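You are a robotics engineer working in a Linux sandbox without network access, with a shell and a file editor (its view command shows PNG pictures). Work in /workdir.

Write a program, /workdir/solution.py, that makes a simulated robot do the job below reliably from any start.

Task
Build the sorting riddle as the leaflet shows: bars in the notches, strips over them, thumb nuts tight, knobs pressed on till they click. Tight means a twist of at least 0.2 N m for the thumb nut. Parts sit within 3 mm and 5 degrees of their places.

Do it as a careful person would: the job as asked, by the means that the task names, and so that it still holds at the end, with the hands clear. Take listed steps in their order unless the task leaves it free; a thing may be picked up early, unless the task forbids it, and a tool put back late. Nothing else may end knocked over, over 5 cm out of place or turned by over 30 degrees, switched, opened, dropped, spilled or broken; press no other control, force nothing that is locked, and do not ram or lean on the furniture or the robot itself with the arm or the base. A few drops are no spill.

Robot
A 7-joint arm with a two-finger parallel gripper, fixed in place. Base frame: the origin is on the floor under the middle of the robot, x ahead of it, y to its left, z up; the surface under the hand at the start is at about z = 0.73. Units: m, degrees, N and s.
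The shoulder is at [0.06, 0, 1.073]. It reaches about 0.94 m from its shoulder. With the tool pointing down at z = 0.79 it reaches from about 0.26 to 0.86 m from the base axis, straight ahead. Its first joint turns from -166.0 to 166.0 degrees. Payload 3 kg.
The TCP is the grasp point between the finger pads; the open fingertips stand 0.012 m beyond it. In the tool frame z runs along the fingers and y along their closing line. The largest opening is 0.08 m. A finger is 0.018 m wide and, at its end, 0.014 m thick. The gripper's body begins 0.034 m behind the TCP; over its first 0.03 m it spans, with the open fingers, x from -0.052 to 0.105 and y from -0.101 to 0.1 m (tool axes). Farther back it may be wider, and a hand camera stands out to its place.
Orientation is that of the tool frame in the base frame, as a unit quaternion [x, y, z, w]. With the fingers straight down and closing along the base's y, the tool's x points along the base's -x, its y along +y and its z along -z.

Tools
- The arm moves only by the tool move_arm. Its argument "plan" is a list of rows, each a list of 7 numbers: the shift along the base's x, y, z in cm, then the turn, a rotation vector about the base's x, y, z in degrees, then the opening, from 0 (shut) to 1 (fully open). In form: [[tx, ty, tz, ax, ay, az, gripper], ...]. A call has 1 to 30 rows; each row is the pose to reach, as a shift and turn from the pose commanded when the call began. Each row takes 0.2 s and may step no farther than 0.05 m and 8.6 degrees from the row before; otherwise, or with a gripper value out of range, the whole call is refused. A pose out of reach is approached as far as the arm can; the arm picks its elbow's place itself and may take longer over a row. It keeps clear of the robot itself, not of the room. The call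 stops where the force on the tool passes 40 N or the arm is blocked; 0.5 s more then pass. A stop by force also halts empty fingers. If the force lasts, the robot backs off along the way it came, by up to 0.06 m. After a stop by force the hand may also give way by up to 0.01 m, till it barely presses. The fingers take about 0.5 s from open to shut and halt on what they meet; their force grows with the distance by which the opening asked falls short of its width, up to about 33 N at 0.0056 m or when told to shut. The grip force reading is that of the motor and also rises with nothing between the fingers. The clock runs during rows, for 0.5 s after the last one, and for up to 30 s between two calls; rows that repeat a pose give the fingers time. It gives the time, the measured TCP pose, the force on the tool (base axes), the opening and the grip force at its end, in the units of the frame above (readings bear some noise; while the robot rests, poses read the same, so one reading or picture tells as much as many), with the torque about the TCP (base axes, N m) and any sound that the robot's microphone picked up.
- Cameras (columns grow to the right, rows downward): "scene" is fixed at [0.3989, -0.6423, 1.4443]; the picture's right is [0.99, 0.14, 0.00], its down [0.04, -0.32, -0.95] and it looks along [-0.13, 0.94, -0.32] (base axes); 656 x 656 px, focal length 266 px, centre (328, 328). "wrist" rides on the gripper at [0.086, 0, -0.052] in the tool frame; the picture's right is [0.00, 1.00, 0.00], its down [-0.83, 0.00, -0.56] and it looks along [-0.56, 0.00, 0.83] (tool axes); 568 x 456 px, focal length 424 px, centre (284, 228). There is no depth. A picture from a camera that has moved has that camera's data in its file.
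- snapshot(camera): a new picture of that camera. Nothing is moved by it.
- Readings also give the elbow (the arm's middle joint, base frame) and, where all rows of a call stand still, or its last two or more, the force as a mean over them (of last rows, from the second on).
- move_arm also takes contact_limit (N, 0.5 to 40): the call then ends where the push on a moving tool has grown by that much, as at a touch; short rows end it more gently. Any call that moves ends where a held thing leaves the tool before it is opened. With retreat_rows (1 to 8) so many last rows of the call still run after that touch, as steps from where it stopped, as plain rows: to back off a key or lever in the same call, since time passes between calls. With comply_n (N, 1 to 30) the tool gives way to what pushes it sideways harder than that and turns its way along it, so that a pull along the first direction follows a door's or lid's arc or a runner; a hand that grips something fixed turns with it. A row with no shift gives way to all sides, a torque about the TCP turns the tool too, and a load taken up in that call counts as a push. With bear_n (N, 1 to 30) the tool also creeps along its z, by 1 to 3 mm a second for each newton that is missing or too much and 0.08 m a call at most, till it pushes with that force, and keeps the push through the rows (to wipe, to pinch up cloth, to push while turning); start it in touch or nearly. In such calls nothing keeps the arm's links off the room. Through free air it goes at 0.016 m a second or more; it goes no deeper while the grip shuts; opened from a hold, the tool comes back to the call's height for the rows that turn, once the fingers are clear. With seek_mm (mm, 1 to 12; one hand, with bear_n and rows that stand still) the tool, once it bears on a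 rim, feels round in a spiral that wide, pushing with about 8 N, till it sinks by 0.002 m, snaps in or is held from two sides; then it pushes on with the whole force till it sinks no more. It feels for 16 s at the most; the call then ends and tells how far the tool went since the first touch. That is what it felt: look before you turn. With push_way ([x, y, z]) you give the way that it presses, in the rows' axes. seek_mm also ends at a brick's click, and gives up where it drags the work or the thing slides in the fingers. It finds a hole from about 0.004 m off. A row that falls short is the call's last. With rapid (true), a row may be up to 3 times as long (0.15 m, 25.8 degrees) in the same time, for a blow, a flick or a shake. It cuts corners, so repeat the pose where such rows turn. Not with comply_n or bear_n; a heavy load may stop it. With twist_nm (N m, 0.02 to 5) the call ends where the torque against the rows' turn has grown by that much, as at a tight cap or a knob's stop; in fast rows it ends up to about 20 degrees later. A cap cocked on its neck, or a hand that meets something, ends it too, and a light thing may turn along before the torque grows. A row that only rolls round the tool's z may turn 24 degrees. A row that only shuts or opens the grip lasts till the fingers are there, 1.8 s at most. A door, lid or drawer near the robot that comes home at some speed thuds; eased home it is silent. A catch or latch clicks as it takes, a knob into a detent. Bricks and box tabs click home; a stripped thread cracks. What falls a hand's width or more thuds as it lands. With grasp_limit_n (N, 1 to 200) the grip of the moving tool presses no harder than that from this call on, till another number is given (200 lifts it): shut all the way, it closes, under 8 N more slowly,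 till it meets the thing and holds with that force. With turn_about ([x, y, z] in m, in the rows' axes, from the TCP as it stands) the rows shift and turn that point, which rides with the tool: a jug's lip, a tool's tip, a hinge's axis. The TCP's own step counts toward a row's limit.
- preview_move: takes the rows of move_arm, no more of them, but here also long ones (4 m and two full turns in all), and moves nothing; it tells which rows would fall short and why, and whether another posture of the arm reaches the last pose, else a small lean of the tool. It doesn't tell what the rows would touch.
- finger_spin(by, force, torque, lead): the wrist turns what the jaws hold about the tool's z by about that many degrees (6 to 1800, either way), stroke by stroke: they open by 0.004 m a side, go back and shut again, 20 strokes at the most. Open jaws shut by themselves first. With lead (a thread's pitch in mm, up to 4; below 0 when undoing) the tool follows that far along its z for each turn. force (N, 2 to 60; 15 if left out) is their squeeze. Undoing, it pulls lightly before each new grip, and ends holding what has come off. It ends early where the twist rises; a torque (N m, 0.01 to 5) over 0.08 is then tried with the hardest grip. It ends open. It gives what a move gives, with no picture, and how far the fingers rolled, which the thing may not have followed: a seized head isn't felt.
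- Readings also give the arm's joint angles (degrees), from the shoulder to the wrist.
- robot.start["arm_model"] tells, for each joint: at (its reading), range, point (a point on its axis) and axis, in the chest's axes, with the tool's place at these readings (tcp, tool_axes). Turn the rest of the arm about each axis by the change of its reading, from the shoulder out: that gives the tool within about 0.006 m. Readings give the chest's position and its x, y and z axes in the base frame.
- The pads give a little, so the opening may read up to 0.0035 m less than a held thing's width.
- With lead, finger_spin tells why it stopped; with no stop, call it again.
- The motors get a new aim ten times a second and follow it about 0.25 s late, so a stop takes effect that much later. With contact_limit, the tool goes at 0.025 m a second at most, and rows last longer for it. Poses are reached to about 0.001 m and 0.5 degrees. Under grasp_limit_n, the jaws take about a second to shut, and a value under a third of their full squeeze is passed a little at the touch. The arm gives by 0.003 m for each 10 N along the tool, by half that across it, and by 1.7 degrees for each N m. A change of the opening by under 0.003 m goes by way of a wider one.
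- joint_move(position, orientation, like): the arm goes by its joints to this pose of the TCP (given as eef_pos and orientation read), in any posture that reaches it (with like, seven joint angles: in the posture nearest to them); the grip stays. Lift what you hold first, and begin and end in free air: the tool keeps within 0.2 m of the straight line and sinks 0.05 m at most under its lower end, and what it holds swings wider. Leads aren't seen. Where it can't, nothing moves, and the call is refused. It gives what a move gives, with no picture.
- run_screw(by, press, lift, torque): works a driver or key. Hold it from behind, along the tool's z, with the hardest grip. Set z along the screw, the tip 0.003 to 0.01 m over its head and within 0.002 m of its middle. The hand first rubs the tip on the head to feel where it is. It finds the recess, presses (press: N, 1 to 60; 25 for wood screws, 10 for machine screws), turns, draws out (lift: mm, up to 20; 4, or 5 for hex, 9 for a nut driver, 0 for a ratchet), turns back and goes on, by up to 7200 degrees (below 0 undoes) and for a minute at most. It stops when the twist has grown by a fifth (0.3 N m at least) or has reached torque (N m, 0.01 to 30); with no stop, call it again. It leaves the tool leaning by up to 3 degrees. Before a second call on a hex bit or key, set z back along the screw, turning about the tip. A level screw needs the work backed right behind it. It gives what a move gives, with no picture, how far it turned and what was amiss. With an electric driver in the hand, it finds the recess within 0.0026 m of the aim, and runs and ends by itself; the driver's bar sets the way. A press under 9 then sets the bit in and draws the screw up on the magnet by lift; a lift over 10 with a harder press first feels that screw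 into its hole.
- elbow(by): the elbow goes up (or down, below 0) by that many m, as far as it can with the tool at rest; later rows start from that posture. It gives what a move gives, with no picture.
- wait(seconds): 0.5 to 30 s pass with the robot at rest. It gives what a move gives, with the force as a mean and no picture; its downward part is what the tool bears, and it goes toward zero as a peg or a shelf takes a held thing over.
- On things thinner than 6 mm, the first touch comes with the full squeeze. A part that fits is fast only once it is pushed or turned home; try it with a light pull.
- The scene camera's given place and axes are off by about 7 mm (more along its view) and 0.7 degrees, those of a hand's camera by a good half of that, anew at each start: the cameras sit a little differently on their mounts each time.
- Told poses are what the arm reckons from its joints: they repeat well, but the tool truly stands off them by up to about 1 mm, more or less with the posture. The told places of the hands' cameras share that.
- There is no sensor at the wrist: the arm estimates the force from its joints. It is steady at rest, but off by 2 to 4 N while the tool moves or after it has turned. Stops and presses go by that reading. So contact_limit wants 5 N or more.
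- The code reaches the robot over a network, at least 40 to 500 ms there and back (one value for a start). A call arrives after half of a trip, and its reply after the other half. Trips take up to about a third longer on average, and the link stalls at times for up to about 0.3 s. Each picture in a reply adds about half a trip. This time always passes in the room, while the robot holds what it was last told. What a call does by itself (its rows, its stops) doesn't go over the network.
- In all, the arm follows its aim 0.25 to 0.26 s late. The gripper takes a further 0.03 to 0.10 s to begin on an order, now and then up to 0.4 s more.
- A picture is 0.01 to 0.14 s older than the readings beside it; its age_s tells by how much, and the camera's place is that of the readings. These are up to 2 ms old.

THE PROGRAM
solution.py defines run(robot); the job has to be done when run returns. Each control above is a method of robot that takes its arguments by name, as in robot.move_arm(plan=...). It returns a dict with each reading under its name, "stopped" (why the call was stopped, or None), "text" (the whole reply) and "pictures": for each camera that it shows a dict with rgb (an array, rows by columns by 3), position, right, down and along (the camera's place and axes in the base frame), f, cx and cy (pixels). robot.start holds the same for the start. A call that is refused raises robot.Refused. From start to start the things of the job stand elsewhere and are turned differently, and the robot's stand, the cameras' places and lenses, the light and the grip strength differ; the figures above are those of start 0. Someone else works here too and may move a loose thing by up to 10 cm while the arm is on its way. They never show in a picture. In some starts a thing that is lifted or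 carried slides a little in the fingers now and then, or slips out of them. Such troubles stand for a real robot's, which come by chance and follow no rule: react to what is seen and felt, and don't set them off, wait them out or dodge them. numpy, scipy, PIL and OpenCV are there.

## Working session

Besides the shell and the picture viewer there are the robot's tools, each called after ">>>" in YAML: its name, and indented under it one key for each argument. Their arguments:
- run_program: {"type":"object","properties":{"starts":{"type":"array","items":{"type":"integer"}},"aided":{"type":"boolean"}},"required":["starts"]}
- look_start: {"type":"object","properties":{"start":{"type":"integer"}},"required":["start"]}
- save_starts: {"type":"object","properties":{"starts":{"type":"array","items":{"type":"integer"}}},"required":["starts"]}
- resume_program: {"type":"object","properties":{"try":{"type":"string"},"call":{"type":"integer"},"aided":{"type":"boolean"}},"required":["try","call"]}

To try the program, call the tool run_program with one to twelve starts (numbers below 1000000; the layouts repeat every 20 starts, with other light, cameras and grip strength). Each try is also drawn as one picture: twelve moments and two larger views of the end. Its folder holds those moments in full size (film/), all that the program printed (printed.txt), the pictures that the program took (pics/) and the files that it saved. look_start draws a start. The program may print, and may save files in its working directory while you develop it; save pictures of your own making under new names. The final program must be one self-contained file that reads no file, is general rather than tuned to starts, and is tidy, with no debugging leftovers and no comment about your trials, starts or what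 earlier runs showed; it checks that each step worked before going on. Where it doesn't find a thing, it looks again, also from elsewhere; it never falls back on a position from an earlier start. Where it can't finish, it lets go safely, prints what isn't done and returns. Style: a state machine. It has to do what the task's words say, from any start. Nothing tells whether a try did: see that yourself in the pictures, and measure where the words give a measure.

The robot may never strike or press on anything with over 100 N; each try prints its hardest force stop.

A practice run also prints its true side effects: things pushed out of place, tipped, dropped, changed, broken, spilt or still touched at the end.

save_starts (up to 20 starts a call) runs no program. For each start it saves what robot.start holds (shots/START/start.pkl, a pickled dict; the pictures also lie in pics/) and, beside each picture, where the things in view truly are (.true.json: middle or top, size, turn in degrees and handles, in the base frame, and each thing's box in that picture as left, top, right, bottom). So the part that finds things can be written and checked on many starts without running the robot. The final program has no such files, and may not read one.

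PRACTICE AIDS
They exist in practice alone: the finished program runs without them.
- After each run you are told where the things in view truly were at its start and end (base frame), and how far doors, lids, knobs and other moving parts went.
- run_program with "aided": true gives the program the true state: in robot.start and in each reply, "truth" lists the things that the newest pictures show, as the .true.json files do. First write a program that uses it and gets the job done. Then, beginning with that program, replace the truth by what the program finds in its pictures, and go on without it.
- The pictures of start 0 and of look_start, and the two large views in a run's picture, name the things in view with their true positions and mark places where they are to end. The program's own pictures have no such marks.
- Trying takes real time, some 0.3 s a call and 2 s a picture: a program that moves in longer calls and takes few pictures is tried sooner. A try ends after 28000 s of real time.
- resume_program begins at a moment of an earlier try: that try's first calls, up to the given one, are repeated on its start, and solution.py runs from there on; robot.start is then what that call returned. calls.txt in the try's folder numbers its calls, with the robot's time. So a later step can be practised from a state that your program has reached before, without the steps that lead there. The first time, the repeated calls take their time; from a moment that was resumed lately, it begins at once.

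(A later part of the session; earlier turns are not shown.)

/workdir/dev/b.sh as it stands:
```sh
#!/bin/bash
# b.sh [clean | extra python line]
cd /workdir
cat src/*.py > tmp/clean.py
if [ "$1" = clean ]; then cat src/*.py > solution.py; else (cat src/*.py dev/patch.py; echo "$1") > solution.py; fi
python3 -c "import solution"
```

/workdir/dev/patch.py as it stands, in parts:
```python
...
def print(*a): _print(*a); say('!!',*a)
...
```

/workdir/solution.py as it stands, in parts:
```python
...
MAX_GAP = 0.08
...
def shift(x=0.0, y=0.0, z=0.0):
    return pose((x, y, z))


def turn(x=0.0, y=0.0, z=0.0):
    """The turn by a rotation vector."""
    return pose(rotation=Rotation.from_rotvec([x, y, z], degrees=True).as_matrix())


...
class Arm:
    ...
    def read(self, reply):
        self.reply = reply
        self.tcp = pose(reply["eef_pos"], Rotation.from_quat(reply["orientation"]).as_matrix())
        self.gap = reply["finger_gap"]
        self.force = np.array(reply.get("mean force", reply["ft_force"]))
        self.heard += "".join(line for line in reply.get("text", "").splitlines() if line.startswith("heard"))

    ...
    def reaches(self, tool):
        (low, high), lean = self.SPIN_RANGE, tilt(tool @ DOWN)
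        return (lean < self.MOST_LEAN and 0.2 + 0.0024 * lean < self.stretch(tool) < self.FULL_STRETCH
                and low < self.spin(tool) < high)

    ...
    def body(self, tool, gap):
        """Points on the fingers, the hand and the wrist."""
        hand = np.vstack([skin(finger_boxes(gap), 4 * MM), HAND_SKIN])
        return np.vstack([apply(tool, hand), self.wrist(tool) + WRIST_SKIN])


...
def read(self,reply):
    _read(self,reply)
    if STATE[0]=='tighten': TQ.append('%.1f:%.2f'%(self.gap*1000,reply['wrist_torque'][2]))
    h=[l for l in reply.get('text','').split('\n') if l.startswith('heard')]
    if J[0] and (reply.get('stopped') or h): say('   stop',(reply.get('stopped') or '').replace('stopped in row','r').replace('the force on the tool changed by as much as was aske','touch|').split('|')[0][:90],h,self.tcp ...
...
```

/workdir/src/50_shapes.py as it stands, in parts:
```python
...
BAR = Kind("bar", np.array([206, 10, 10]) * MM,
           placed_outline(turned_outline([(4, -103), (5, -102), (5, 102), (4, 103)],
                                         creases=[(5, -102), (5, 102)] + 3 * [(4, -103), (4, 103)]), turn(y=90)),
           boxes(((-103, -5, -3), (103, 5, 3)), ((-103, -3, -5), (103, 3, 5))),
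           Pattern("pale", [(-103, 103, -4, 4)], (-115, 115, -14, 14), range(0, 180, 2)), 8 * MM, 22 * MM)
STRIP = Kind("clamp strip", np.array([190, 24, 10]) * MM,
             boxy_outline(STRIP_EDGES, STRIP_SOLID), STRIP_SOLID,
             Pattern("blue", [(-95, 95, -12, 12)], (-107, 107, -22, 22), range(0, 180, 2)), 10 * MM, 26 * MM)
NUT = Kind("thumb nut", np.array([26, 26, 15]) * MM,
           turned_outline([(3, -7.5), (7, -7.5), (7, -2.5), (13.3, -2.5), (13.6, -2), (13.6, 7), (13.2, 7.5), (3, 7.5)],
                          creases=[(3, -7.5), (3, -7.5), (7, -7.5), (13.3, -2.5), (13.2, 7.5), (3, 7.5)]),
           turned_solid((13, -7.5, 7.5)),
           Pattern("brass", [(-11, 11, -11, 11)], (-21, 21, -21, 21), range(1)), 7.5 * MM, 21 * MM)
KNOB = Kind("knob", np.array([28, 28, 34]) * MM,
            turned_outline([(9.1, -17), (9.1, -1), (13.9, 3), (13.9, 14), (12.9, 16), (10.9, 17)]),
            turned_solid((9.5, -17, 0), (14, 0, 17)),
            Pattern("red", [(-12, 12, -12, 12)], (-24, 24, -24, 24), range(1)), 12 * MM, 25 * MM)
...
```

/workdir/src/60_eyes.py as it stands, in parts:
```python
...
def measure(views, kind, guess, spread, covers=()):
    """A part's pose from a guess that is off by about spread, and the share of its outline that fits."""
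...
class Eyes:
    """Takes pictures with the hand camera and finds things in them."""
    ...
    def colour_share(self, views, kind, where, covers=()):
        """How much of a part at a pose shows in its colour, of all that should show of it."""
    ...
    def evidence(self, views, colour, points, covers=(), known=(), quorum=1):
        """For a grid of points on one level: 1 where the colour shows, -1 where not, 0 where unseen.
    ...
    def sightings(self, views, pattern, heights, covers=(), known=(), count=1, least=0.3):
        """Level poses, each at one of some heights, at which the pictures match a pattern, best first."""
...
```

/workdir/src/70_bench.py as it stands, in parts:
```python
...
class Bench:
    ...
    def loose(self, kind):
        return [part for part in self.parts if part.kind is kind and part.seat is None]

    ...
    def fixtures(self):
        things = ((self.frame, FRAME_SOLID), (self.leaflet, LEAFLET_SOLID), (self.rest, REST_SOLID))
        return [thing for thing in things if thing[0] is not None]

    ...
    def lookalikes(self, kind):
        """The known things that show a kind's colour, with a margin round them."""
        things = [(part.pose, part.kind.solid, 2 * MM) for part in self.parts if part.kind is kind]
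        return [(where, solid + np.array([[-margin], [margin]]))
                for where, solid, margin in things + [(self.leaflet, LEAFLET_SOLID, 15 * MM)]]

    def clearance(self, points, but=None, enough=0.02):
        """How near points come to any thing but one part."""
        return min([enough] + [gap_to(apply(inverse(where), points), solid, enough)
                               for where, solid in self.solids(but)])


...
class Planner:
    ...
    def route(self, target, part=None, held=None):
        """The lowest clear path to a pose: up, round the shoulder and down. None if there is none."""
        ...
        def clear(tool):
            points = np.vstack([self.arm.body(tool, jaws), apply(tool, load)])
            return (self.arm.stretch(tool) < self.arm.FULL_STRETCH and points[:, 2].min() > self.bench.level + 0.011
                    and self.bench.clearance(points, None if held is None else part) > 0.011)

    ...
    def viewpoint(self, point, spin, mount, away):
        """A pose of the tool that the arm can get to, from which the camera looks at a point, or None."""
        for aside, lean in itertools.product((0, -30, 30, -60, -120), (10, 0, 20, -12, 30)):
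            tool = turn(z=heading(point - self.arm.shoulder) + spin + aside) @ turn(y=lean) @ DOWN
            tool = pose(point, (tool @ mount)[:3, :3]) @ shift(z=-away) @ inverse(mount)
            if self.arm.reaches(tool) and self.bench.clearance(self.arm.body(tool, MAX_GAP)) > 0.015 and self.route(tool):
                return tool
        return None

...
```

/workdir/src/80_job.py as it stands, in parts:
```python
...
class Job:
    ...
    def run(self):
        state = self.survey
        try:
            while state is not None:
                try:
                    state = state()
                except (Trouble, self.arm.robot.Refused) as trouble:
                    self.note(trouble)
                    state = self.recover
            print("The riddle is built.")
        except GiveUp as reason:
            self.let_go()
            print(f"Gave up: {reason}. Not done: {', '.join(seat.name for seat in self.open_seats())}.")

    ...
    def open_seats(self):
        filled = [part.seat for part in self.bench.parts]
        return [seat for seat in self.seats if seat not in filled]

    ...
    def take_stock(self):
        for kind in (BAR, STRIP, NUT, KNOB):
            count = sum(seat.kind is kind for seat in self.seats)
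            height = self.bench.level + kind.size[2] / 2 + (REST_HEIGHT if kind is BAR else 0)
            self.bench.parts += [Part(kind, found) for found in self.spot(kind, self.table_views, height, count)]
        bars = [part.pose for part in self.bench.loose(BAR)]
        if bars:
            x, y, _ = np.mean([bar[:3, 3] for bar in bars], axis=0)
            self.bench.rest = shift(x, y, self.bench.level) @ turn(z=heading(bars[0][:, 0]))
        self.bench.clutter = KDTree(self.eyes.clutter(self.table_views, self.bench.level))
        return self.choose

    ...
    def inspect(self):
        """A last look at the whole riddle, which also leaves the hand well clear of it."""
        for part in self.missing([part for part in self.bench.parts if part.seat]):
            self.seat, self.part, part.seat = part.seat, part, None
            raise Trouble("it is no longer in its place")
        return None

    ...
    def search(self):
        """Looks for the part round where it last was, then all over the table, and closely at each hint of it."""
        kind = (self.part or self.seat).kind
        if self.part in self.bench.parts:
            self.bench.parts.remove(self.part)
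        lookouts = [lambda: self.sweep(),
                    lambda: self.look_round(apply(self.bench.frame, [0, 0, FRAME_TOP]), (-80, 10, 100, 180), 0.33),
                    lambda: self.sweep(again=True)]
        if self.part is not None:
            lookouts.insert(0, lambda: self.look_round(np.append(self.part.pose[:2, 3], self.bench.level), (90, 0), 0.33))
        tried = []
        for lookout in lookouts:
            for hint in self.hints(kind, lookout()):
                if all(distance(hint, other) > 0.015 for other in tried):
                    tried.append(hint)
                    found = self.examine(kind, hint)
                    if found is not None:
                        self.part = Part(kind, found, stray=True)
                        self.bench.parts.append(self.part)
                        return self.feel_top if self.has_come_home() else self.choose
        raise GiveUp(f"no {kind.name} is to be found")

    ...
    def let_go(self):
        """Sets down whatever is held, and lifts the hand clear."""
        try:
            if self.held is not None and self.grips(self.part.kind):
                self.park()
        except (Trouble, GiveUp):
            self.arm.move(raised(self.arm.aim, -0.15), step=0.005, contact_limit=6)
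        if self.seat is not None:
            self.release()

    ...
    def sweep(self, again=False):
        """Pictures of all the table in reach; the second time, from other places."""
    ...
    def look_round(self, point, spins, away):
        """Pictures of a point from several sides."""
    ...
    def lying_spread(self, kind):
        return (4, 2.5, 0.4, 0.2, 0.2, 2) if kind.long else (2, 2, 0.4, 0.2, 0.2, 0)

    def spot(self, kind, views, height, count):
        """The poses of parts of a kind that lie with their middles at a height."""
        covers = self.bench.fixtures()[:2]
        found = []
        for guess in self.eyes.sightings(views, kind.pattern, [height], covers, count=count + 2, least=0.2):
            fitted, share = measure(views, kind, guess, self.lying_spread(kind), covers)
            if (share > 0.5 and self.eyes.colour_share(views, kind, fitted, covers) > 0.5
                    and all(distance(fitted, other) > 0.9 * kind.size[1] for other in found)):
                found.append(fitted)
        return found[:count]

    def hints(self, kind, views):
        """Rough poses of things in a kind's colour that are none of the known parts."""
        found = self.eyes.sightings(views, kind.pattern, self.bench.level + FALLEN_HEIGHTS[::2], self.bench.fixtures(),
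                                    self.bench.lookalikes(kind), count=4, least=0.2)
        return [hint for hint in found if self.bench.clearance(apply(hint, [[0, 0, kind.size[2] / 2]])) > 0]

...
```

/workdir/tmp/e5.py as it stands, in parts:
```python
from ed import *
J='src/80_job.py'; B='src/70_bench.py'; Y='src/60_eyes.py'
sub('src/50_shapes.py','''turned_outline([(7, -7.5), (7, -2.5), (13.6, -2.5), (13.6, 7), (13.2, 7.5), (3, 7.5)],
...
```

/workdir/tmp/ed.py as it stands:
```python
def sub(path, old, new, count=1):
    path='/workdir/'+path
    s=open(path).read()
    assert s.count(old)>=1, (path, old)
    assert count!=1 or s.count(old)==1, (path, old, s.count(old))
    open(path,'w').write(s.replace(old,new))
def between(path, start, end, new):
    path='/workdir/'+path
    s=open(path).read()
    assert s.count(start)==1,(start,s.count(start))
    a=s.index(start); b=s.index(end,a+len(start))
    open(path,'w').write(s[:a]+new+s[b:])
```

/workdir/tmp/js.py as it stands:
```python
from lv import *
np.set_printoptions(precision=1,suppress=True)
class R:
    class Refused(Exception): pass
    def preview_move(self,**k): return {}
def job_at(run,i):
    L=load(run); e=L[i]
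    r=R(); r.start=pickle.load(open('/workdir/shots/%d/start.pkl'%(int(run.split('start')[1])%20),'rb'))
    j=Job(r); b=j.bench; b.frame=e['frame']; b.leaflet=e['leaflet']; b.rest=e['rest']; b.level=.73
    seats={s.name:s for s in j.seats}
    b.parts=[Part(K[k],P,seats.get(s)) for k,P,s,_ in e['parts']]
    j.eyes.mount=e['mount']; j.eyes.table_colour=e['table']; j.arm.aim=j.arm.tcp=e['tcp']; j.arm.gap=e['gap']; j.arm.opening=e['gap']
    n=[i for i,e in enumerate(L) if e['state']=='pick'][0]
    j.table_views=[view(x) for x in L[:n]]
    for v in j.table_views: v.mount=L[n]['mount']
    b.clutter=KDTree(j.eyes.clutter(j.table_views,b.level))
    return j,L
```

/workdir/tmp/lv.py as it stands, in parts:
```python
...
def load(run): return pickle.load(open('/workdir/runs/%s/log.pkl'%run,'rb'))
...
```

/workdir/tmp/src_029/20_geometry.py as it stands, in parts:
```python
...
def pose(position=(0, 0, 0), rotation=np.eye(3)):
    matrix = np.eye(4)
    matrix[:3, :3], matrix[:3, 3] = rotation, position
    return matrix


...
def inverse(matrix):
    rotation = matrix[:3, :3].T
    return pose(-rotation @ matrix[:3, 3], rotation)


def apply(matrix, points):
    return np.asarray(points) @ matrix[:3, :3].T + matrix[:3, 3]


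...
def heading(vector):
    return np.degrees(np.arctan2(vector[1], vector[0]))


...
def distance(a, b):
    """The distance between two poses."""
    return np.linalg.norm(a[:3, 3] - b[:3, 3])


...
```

View /workdir/tmp/o.png

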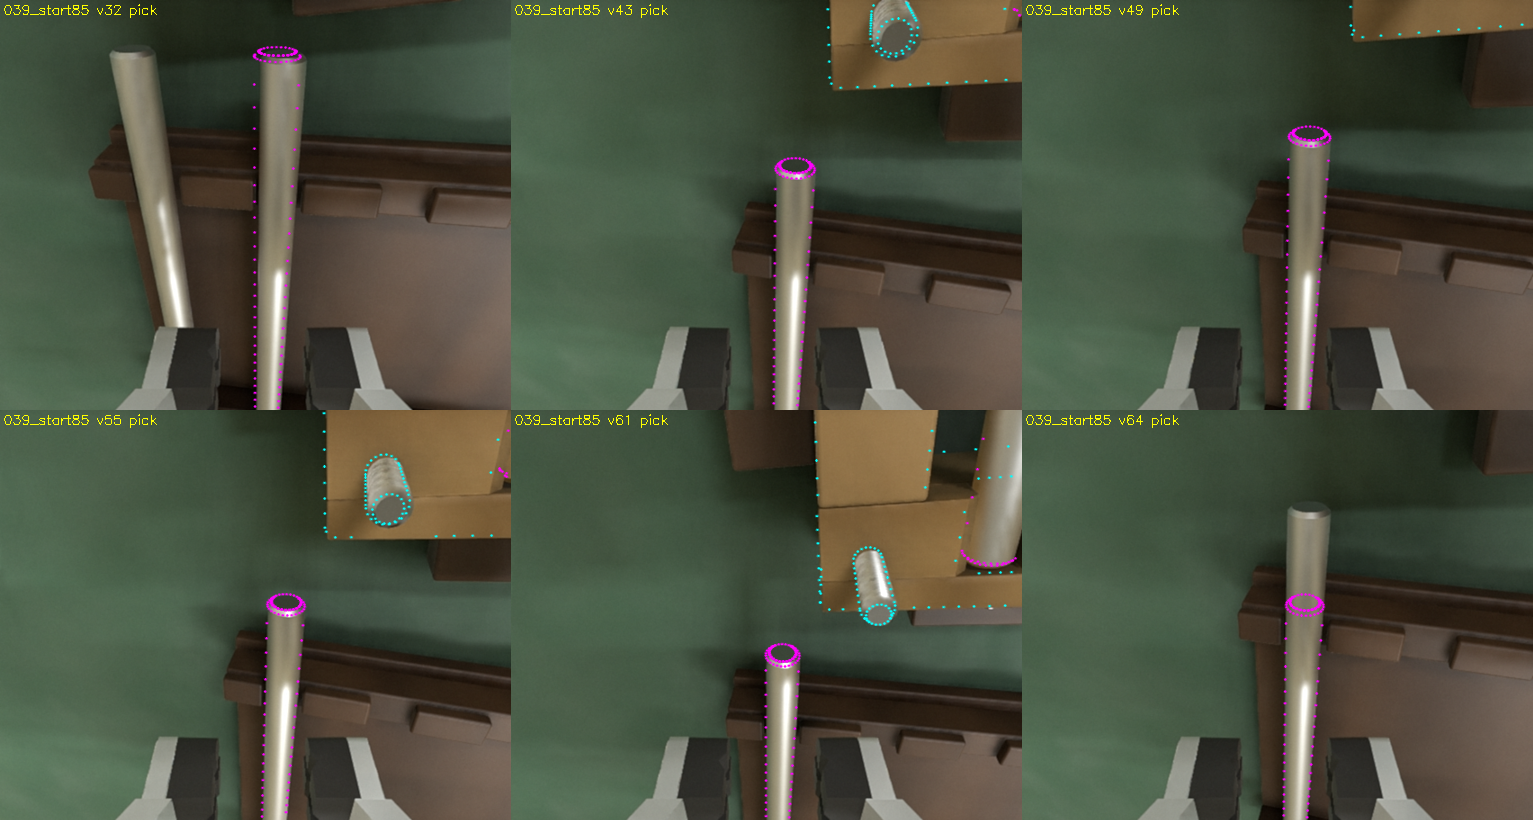

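```bash
cd /workdir/tmp && cat > stock.py <<'E'
from js import *
import glob,json,sys,os
from multiprocessing import Pool
NAMES={'bar':'aluminium bar','clamp strip':'clamp strip','thumb nut':'thumb nut','knob':'red knob'}
def one(run):
    try: L=load(run)
    except Exception: return None
    n=[i for i,e in enumerate(L) if e['state'] not in('survey','calibrate')]
    if not n or L[0]['state']!='survey': return None
    n=n[0]; j,L=job_at(run,n); b=j.bench; old=[(p.kind.name,p.pose[:3,3]) for p in b.parts]
    b.parts=[]; b.rest=None; b.level=b.frame[2,3]
    log=[]
    import clean
    m=clean.measure
    def mm(views,kind,g,sp,cov=()):
        P,s=m(views,kind,g,sp,cov); log.append((kind,P,s,j.eyes.colour_share(views,kind,P,cov))); return P,s
    clean.measure=mm
    j.take_stock(); clean.measure=m
    out=run+' '+str([len(b.loose(k)) for k in (BAR,STRIP,NUT,KNOB)])
    for k in (BAR,STRIP,NUT,KNOB):
        acc=[(s,c) for kk,P,s,c in log if kk is k and any(distance(P,p.pose)<.002 for p in b.loose(k))]
        rej=[(round(s,2),round(float(c),2)) for kk,P,s,c in log if kk is k and not any(distance(P,p.pose)<.002 for p in b.loose(k))]
        out+=' | %s min %.2f %.2f'%(k.name[0],min(a[0] for a in acc),min(a[1] for a in acc))+' '+' '.join('%.2f/%.2f'%r for r in rej if r[0]>.35 and r[1]>.35)
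    bars=np.array([p.pose[:3,3] for p in b.loose(BAR)]); sp=np.linalg.norm(bars-np.median(bars,0),axis=1).max()
    return out+(' OUTLIER' if sp>.15 else '')
if __name__=='__main__':
    runs=[os.path.basename(d) for a in sys.argv[1:] for d in sorted(glob.glob('/workdir/runs/%s*'%a))]
    with Pool(os.cpu_count()) as p:
        for r in p.imap(one,runs):
            if r: print(r,flush=True)
E
nproc; time OMP_NUM_THREADS=1 OPENBLAS_NUM_THREADS=1 python3 stock.py 039 038 037 033 029
```

```text
2
039_start80 [7, 2, 4, 2] | b min 0.65 0.89 0.61/0.87 | c min 0.75 0.99 0.44/0.64 | t min 0.81 1.00  | k min 0.85 1.00 
039_start81 [7, 2, 4, 2] | b min 0.63 0.82 0.50/1.00 0.52/0.98 | c min 0.92 1.00 0.41/0.52 0.57/0.72 | t min 0.87 0.99  | k min 0.90 0.99 
039_start82 [7, 2, 4, 2] | b min 0.67 0.86 0.51/0.71 0.51/0.95 | c min 0.88 0.99 0.40/0.49 0.49/0.71 | t min 0.93 0.92  | k min 0.98 1.00 
039_start83 [7, 2, 4, 2] | b min 0.68 0.77 0.52/0.99 0.71/0.92 | c min 0.91 0.99 0.42/0.60 0.50/0.57 | t min 0.86 0.84  | k min 0.96 0.91 
039_start84 [7, 2, 4, 2] | b min 0.73 0.75 0.62/0.91 0.42/0.99 | c min 0.88 0.99 0.59/0.61 0.52/0.58 | t min 0.91 0.88  | k min 0.94 1.00 
039_start85 [7, 2, 4, 2] | b min 0.53 0.73 0.50/0.86 0.52/0.86 | c min 0.85 1.00 0.42/0.54 0.49/0.58 | t min 0.82 1.00  | k min 0.91 0.91  OUTLIER
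039_start86 [7, 2, 4, 2] | b min 0.56 0.82 0.48/0.97 0.46/0.89 | c min 0.86 0.99 0.40/0.55 0.41/0.56 | t min 0.88 0.99  | k min 0.95 1.00 
039_start87 [7, 2, 4, 2] | b min 0.77 0.90 0.45/0.91 0.52/0.95 | c min 0.93 0.99 0.61/0.83 0.45/0.55 | t min 0.91 0.99  | k min 0.96 0.91 
039_start88 [7, 2, 4, 2] | b min 0.62 0.84 0.52/0.98 0.50/0.97 | c min 0.88 0.99 0.46/0.51 0.53/0.55 | t min 0.84 0.95  | k min 0.89 1.00 
039_start89 [7, 2, 4, 2] | b min 0.59 0.76 0.42/0.97 0.61/0.99 | c min 0.87 0.99 0.50/0.64 0.41/0.47 | t min 0.86 0.99  | k min 0.93 1.00 
038_start44 [7, 2, 4, 2] | b min 0.63 0.80 0.63/0.95 0.60/0.92 | c min 0.90 1.00 0.46/0.56 0.55/0.59 | t min 0.87 0.90  | k min 0.91 1.00 
038_start53 [7, 2, 4, 2] | b min 0.66 0.75 0.58/0.98 0.55/1.00 | c min 0.96 0.99 0.57/0.73 0.60/0.62 | t min 0.88 1.00  | k min 0.93 1.00 
038_start61 [7, 2, 4, 2] | b min 0.63 0.83 0.51/1.00 0.47/0.98 | c min 0.92 1.00 0.44/0.59 0.41/0.49 | t min 0.88 0.98  | k min 0.96 1.00 
038_start67 [7, 2, 4, 2] | b min 0.72 0.91 0.57/1.00 0.52/0.93 | c min 0.89 0.99 0.39/0.48 0.58/0.77 | t min 0.88 0.95  | k min 0.80 1.00 
038_start70 [7, 2, 4, 2] | b min 0.62 0.81 0.56/1.00 0.49/0.95 | c min 0.84 0.99 0.51/0.63 0.44/0.58 | t min 0.71 0.99  | k min 0.88 1.00 
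037_start61 [7, 2, 4, 2] | b min 0.68 0.86 0.49/1.00 0.46/0.98 | c min 0.95 1.00 0.48/0.58 0.58/0.75 | t min 0.91 0.99  | k min 0.97 1.00 
037_start62 [7, 2, 4, 2] | b min 0.70 0.75 0.58/0.99 0.56/0.82 | c min 0.90 0.99 0.48/0.50 0.59/0.77 | t min 0.90 0.88  | k min 0.95 1.00 0.43/0.94
037_start67 [7, 2, 4, 2] | b min 0.74 0.93 0.48/0.99 0.55/0.90 | c min 0.91 0.99 0.44/0.55 0.39/0.49 | t min 0.93 0.98  | k min 0.97 1.00 
037_start70 [7, 2, 4, 2] | b min 0.57 0.77 0.48/1.00 0.49/0.93 | c min 0.88 0.99 0.40/0.57 0.52/0.59 | t min 0.84 1.00  | k min 0.93 1.00 
037_start75 [7, 2, 4, 2] | b min 0.71 0.76 0.54/0.92 0.54/0.99 | c min 0.88 0.99 0.44/0.55 0.36/0.47 | t min 0.87 0.81  | k min 0.94 1.00 
037_start79 [7, 2, 4, 2] | b min 0.58 0.85 0.61/0.96 0.54/0.92 | c min 0.90 0.99 0.50/0.57 | t min 0.83 1.00  | k min 0.91 1.00 
033_start40 [7, 2, 4, 2] | b min 0.77 0.93 0.44/0.98 0.54/0.99 | c min 0.89 0.99 0.44/0.50 0.51/0.62 | t min 0.93 0.99  | k min 0.96 1.00 
033_start42 [7, 2, 4, 2] | b min 0.73 0.91 0.51/0.99 0.48/0.86 | c min 0.91 0.99 0.44/0.49 0.54/0.77 | t min 0.89 0.93  | k min 0.98 1.00 
033_start44 [7, 2, 4, 2] | b min 0.70 0.75 0.61/0.96 0.62/0.96 | c min 0.91 1.00 0.59/0.60 0.44/0.55 | t min 0.88 0.89  | k min 0.94 1.00 
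033_start46 [7, 2, 4, 2] | b min 0.69 0.93 0.57/0.91 | c min 0.89 0.99 0.43/0.54 0.45/0.53 | t min 0.92 0.96  | k min 0.96 1.00 
033_start49 [7, 2, 4, 2] | b min 0.61 0.81 0.52/0.98 0.72/0.96 | c min 0.92 0.98 0.44/0.51 0.53/0.65 | t min 0.91 0.99  | k min 0.96 1.00 
033_start51 [7, 2, 4, 2] | b min 0.61 0.81 0.49/0.95 0.51/0.88 | c min 0.86 0.99 0.40/0.44 0.45/0.57 | t min 0.91 1.00  | k min 0.97 0.93 
033_start53 [7, 2, 4, 2] | b min 0.61 0.75 0.56/0.98 0.51/0.95 | c min 0.95 0.99 0.54/0.71 0.60/0.61 | t min 0.89 1.00  | k min 0.91 1.00 
Still running in the background as job /tmp/bash_jobs.1000/803cb486585a (pid 9339).
```

```bash
kill -- -$(cat /tmp/bash_jobs.1000/803cb486585a/pid); cd /workdir/tmp && cat > st2.py <<'E'
from js import *
import sys
for run in sys.argv[1:]:
    L=load(run); n=[i for i,e in enumerate(L) if e['state'] not in('survey','calibrate')][0]; j,L=job_at(run,n); b=j.bench
    b.parts=[]; b.rest=None; cov=b.fixtures(); V=j.table_views; print(run)
    for kind,h,c in ((BAR,.753,7),(STRIP,.735,2)):
      for g in j.eyes.sightings(V,kind.pattern,[h],cov,count=c+3,least=.2):
        P,s=measure(V,kind,g,j.lying_spread(kind),cov)
        print(' ',kind.name[0],P[:3,3]*1000,round(heading(P[:,0])),'moved',(inverse(g)@P)[:3,3]*1000,'%.2f %.2f'%(s,j.eyes.colour_share(V,kind,P,cov)),'leaflet',apply(inverse(b.leaflet),P[:3,3])*1000)
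    y,x=np.mgrid[-.6:1:.002,-.1:1.1:.002]
    ev=j.eyes.evidence(V,'pale',np.dstack([x,y,0*x+.753]),cov)
    cv2.imwrite('ev_%s.png'%run[-2:],((ev+1)*127).astype(np.uint8))
cv2.imwrite('o.png',np.hstack([cv2.imread('ev_%s.png'%r[-2:]) for r in sys.argv[1:]]))
E
python3 st2.py 039_start85 039_start83
```

```text
039_start85
  b [270.  794.7 752.3] 129 moved [-4.2  0.  -0.7] 0.74 0.90 leaflet [-293.   -67.2  135.6]
  b [295.8 820.4 753.1] 128 moved [ 1.6 -1.8  0.1] 0.49 0.81 leaflet [-296.7  -47.6  105.1]
  b [243.3 773.5 752.3] 129 moved [-3.1  0.  -0.7] 0.75 0.89 leaflet [-293.3  -84.9  164.7]
  b [137.8 689.8 752.9] 129 moved [-4.5 -2.1 -0.1] 0.62 0.75 leaflet [-294.5 -154.5  280. ]
  b [191.1 731.8 753.6] 128 moved [-4.  -1.5  0.6] 0.55 0.75 leaflet [-293.7 -118.6  222.5]
  b [216.2 753.  752.5] 129 moved [-4.  -0.3 -0.5] 0.57 0.89 leaflet [-294.4 -102.4  193.8]
  b [164.3 710.8 753.1] 128 moved [-5.5 -1.9  0.1] 0.63 0.75 leaflet [-294.2 -136.7  251.2]
  b [636.8 570.  752.6] 130 moved [-1.1  1.8 -0.4] 0.54 0.93 leaflet [112.3  11.1  14.7]
  b [500.8 737.2 752.5] 128 moved [-0.2  1.  -0.5] 0.56 0.88 leaflet [-103.2    9.    14.2]
  b [218.9 639.  751.6] 126 moved [19.9 -1.5 -1.4] 0.36 0.52 leaflet [-204.  -138.7  253.2]
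  c [532.8 182.7 735.5] 137 moved [0.6 1.6 0.5] 0.94 1.00 leaflet [ 348.3 -170.4  284. ]
  c [178.1 463.1 733.3] 106 moved [-0.2  0.3 -1.7] 0.85 1.00 leaflet [ -92.8 -227.5  365.7]
  c [466.  245.8 736. ] 137 moved [-15.    1.6   1. ] 0.42 0.54 leaflet [ 257.1 -177.1  294.3]
  c [598.6 120.4 735.5] 137 moved [17.5  1.6  0.5] 0.49 0.58 leaflet [ 438.1 -163.4  274.2]
  c [152.9 553.1 733.2] 106 moved [-15.   -0.4  -1.8] 0.44 0.55 leaflet [-178.6 -209.   333.7]
039_start83
  b [259.8 680.4 752.8] 164 moved [ 1.3 -0.5 -0.2] 0.69 0.80 leaflet [-354.7  -76.3  160.4]
  b [251.5 647.6 752.6] 165 moved [-2.4 -0.6 -0.4] 0.69 0.82 leaflet [-340.1  -92.2  186.5]
  b [242.8 614.7 752.6] 165 moved [ 0.5 -1.  -0.4] 0.69 0.79 leaflet [-325.8 -108.2  212.9]
  b [234.1 581.7 752.4] 165 moved [-1.  -0.3 -0.6] 0.72 0.78 leaflet [-311.4 -124.4  239.3]
  b [216.7 514.9 752.3] 165 moved [-1.8  0.3 -0.7] 0.74 0.82 leaflet [-282.1 -156.7  292.7]
  b [225.5 548.7 752.5] 165 moved [ 1.7 -0.7 -0.5] 0.72 0.77 leaflet [-296.9 -140.3  265.7]
  b [208.1 482.9 752.3] 165 moved [ 3.2 -0.6 -0.7] 0.73 0.77 leaflet [-268.2 -172.3  318.5]
  b [719.3 521.1 752.6] 141 moved [ 7.9 -0.5 -0.4] 0.57 0.99 leaflet [100.5  10.6  12.9]
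  b [-149.7  905.2  753.1] 45 moved [-10.7  -1.    0.1] 0.71 0.92 leaflet [-813.3 -120.7  237.4]
  b [ 981.4 -135.5  753. ] 45 moved [-1.9 -2.5 -0. ] 0.44 1.00 leaflet [ 721.8 -164.6  301.2]
  c [588.6 323.9 733.8] 43 moved [-1.9 -0.2 -1.2] 0.91 0.99 leaflet [ 126.  -126.8  204.7]
  c [713.3 201.7 734.4] 131 moved [-0.9  1.5 -0.6] 0.94 1.00 leaflet [ 300.  -134.1  217. ]
  c [648.7 275.6 735.3] 131 moved [-10.6   2.5   0.3] 0.42 0.60 leaflet [ 203.1 -125.1  204.2]
  c [524.3 263.  733.7] 43 moved [17.1 -0.2 -1.3] 0.50 0.58 leaflet [ 115.5 -172.2  280. ]
  c [656.2 388.2 734.2] 44 moved [-16.1   0.   -0.8] 0.55 0.64 leaflet [136.9 -78.8 125.5]
```

View /workdir/tmp/o.png

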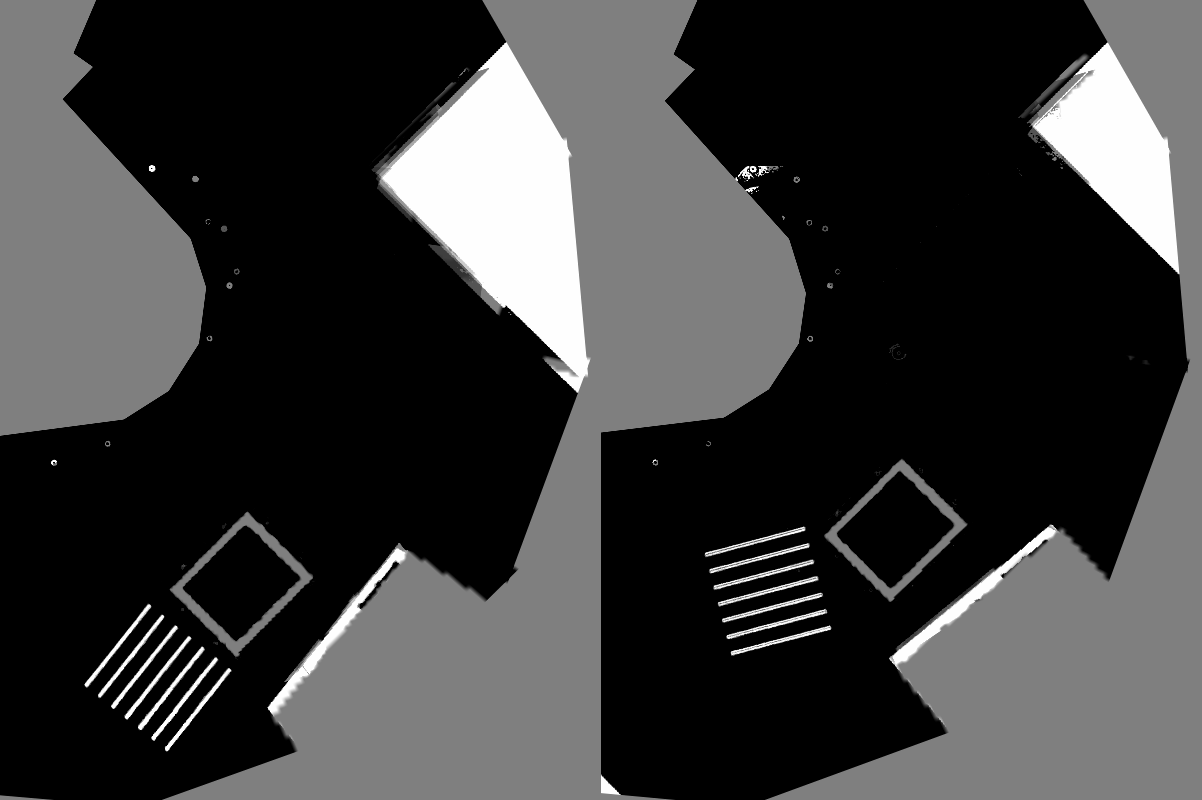

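```bash
cd /workdir/tmp && cat > st3.py <<'E'
from js import *
import glob,sys,os,clean,inspect,textwrap
from multiprocessing import Pool
src=textwrap.dedent(inspect.getsource(clean.Eyes.sightings)).replace("        found.append(","        SC.append(scores.max()); found.append(")
clean.SC=[]; exec(src,clean.__dict__); clean.Eyes.sightings=clean.sightings
def one(run):
    try: L=load(run)
    except Exception: return None
    n=[i for i,e in enumerate(L) if e['state'] not in('survey','calibrate')]
    if not n or L[0]['state']!='survey': return None
    j,L=job_at(run,n[0]); b=j.bench; b.parts=[]; b.rest=None; out=run
    for kind,h,c in ((BAR,.753,7),(STRIP,.735,2),(NUT,.7375,4),(KNOB,.747,2)):
        clean.SC.clear(); j.eyes.sightings(j.table_views,kind.pattern,[h],b.fixtures(),b.lookalikes(kind),count=c+1,least=.05)
        s=clean.SC+[0]; out+=' | %s %.2f %.2f'%(kind.name[0],s[c-1],s[c])
    return out
if __name__=='__main__':
    runs=[os.path.basename(d) for a in sys.argv[1:] for d in sorted(glob.glob('/workdir/runs/%s*'%a))]
    with Pool(2) as p:
        for r in p.imap(one,runs):
            if r: print(r,flush=True)
E
time OMP_NUM_THREADS=1 OPENBLAS_NUM_THREADS=1 timeout 560 python3 st3.py 039 038 037 033 029
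```

```text
039_start80 | b 0.84 0.47 | c 0.79 0.31 | t 0.81 0.26 | k 0.71 0.27
039_start81 | b 0.83 0.45 | c 0.81 0.30 | t 0.77 0.30 | k 0.72 0.33
039_start82 | b 0.83 0.45 | c 0.79 0.32 | t 0.75 0.27 | k 0.68 0.45
039_start83 | b 0.69 0.46 | c 0.78 0.31 | t 0.71 0.26 | k 0.74 0.27
039_start84 | b 0.83 0.42 | c 0.84 0.33 | t 0.74 0.27 | k 0.69 0.27
039_start85 | b 0.83 0.38 | c 0.85 0.33 | t 0.78 0.27 | k 0.69 0.27
039_start86 | b 0.86 0.44 | c 0.83 0.32 | t 0.77 0.27 | k 0.68 0.27
039_start87 | b 0.83 0.40 | c 0.79 0.30 | t 0.80 0.26 | k 0.78 0.28
039_start88 | b 0.79 0.48 | c 0.81 0.32 | t 0.76 0.26 | k 0.67 0.40
039_start89 | b 0.85 0.46 | c 0.77 0.32 | t 0.77 0.27 | k 0.79 0.27
038_start44 | b 0.81 0.37 | c 0.83 0.34 | t 0.76 0.27 | k 0.73 0.28
038_start53 | b 0.86 0.42 | c 0.76 0.32 | t 0.81 0.26 | k 0.79 0.31
038_start61 | b 0.84 0.42 | c 0.81 0.31 | t 0.79 0.26 | k 0.72 0.31
038_start67 | b 0.86 0.44 | c 0.79 0.31 | t 0.79 0.26 | k 0.71 0.27
038_start70 | b 0.82 0.40 | c 0.81 0.31 | t 0.80 0.26 | k 0.72 0.27
037_start61 | b 0.84 0.44 | c 0.81 0.31 | t 0.79 0.26 | k 0.72 0.31
037_start62 | b 0.88 0.38 | c 0.80 0.33 | t 0.73 0.26 | k 0.70 0.27
037_start67 | b 0.86 0.43 | c 0.79 0.30 | t 0.81 0.26 | k 0.71 0.28
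037_start70 | b 0.83 0.43 | c 0.81 0.31 | t 0.81 0.26 | k 0.72 0.28
037_start75 | b 0.83 0.48 | c 0.83 0.34 | t 0.69 0.27 | k 0.81 0.27
037_start79 | b 0.88 0.47 | c 0.76 0.33 | t 0.73 0.26 | k 0.80 0.27
033_start40 | b 0.86 0.44 | c 0.79 0.32 | t 0.79 0.27 | k 0.71 0.27
033_start42 | b 0.86 0.41 | c 0.78 0.32 | t 0.78 0.26 | k 0.71 0.27
033_start44 | b 0.82 0.37 | c 0.83 0.34 | t 0.75 0.27 | k 0.69 0.28
033_start46 | b 0.88 0.43 | c 0.83 0.33 | t 0.75 0.26 | k 0.69 0.31
033_start49 | b 0.88 0.48 | c 0.77 0.32 | t 0.76 0.25 | k 0.79 0.27
033_start51 | b 0.79 0.39 | c 0.84 0.34 | t 0.77 0.26 | k 0.74 0.28
033_start53 | b 0.85 0.45 | c 0.77 0.32 | t 0.79 0.26 | k 0.80 0.33
033_start58 | b 0.81 0.47 | c 0.78 0.31 | t 0.76 0.28 | k 0.79 0.33
029_start1 | b 0.80 0.40 | c 0.81 0.30 | t 0.75 0.28 | k 0.72 0.32
029_start14 | b 0.85 0.46 | c 0.82 0.31 | t 0.77 0.26 | k 0.81 0.28
029_start16 | b 0.85 0.37 | c 0.83 0.32 | t 0.80 0.26 | k 0.82 0.28
029_start18 | b 0.75 0.48 | c 0.80 0.32 | t 0.65 0.27 | k 0.75 0.32
029_start20 | b 0.84 0.39 | c 0.79 0.32 | t 0.80 0.25 | k 0.72 0.28
029_start21 | b 0.81 0.44 | c 0.81 0.30 | t 0.80 0.27 | k 0.73 0.33
029_start23 | b 0.85 0.43 | c 0.77 0.31 | t 0.75 0.27 | k 0.74 0.27
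029_start24 | b 0.80 0.41 | c 0.83 0.32 | t 0.76 0.27 | k 0.71 0.27
029_start3 | b 0.79 0.45 | c 0.79 0.31 | t 0.72 0.26 | k 0.75 0.27
029_start5 | b 0.85 0.38 | c 0.86 0.34 | t 0.66 0.26 | k 0.67 0.27
real	8m28.552s
user	14m0.433s
sys	0m43.663s
```

```bash
cd /workdir && python3 - <<'E'
import sys; sys.path.insert(0,'tmp')
from ed import *
J='src/80_job.py'
between(J,'''    def spot(self''','''    def hints(self''','''    def spot(self, kind, height, count):
        """The poses of parts of a kind that lie with their middles at a height."""
        views, covers = self.table_views, self.bench.fixtures()
        guesses = self.eyes.sightings(views, kind.pattern, [height], covers, self.bench.lookalikes(kind),
                                      count, least=0.55)
        fits = [measure(views, kind, guess, self.lying_spread(kind), covers) for guess in guesses]
        return [found for found, share in fits if share > 0.35]

''')
sub(J,'self.spot(kind, self.table_views, height, count)','self.spot(kind, height, count)')
between(J,'''        bars = [part.pose for part in self.bench.loose(BAR)]''','''        self.bench.clutter''','''        if bars := [part.pose for part in self.bench.loose(BAR)]:
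            axes = shift(*bars[0][:2, 3], self.bench.level) @ turn(z=heading(bars[0][:, 0]))
            along, across, _ = np.median(apply(inverse(axes), [bar[:3, 3] for bar in bars]), axis=0)
            self.bench.rest = axes @ shift(along, across)
''')
sub(J,'''            print(f"Gave up: {reason}. Not done: {', '.join(seat.name for seat in self.open_seats())}.")''',
'''            undone = [seat.name for seat in self.seats if seat is self.seat or seat in self.open_seats()]
            print(f"Gave up: {reason}. Not done: {', '.join(undone)}.")''')
sub(J,'''        except (Trouble, GiveUp):
''','''        except (Trouble, GiveUp, self.arm.robot.Refused):
''')
sub(J,'''            lookouts.insert(0, lambda: self.look_round(np.append(self.part.pose[:2, 3], self.bench.level), (90, 0), 0.33))
''','''            last_place = np.append(self.part.pose[:2, 3], self.bench.level)
            lookouts.insert(0, lambda: self.look_round(last_place, (90, 0), 0.33))
''')
sub(J,'lookouts = [lambda: self.sweep(),','lookouts = [self.sweep,')
sub('src/70_bench.py','''            if self.arm.reaches(tool) and self.bench.clearance(self.arm.body(tool, MAX_GAP)) > 0.015 and self.route(tool):
''','''            if (self.arm.reaches(tool) and self.bench.clearance(self.arm.body(tool, MAX_GAP)) > 0.015
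                    and self.route(tool)):
''')
E
dev/b.sh clean; awk 'length>120{print FNR": "length}' solution.py; python3 - <<'E'
import ast,re,collections
s=open('/workdir/solution.py').read(); t=ast.parse(s)
words=collections.Counter(re.findall(r'[A-Za-z_]\w*',s))
names=set()
for n in ast.walk(t):
    if isinstance(n,(ast.FunctionDef,ast.ClassDef)): names.add(n.name)
    elif isinstance(n,ast.Name) and isinstance(n.ctx,ast.Store): names.add(n.id)
    elif isinstance(n,ast.Attribute) and isinstance(n.ctx,ast.Store): names.add(n.attr)
    elif isinstance(n,ast.alias): names.add(n.asname or n.name)
print('once:',[n for n in names if words[n]<2])
for f in ast.walk(t):
    if isinstance(f,ast.FunctionDef):
        st={n.id for n in ast.walk(f) if isinstance(n,ast.Name) and isinstance(n.ctx,ast.Store)}|{a.arg for a in f.args.args}
        ld={n.id for n in ast.walk(f) if isinstance(n,ast.Name) and isinstance(n.ctx,ast.Load)}
        if st-ld-{'_','self'}: print(f.name,st-ld-{'_','self'})
E
grep -n "open(\|truth\|pickle\|trial\|start [0-9]" solution.py; cd tmp; time OMP_NUM_THREADS=1 OPENBLAS_NUM_THREADS=1 timeout 500 python3 stock.py 039
```

```text
once: []
039_start80 [7, 2, 4, 2] | b min 0.65 0.89  | c min 0.75 0.99  | t min 0.81 1.00  | k min 0.85 1.00 
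039_start81 [7, 2, 4, 2] | b min 0.63 0.82  | c min 0.92 1.00  | t min 0.87 0.99  | k min 0.90 0.99 
039_start82 [7, 2, 4, 2] | b min 0.67 0.86  | c min 0.88 0.99  | t min 0.93 0.92  | k min 0.98 1.00 
039_start83 [7, 2, 4, 2] | b min 0.68 0.77  | c min 0.91 0.99  | t min 0.86 0.84  | k min 0.96 0.91 
039_start84 [7, 2, 4, 2] | b min 0.73 0.75  | c min 0.88 0.99  | t min 0.91 0.88  | k min 0.94 1.00 
039_start85 [7, 2, 4, 2] | b min 0.50 0.73  | c min 0.85 1.00  | t min 0.82 1.00  | k min 0.91 0.91 
039_start86 [7, 2, 4, 2] | b min 0.56 0.82  | c min 0.86 0.99  | t min 0.88 0.99  | k min 0.95 1.00 
039_start87 [7, 2, 4, 2] | b min 0.77 0.90  | c min 0.93 0.99  | t min 0.91 0.99  | k min 0.96 0.91 
039_start88 [7, 2, 4, 2] | b min 0.62 0.84  | c min 0.88 0.99  | t min 0.84 0.95  | k min 0.89 1.00 
039_start89 [7, 2, 4, 2] | b min 0.59 0.76  | c min 0.87 0.99  | t min 0.86 0.99  | k min 0.93 1.00 
real	2m40.895s
user	4m43.404s
sys	0m11.811s
```

```bash
cd /workdir && dev/b.sh "INJECT={'thumb nut':1,'knob':.4}; NASTY=.25; QUICK=1; STOP_AT='inspect'
$(cat dev/inject.py)"
```

```text
(no output)
```

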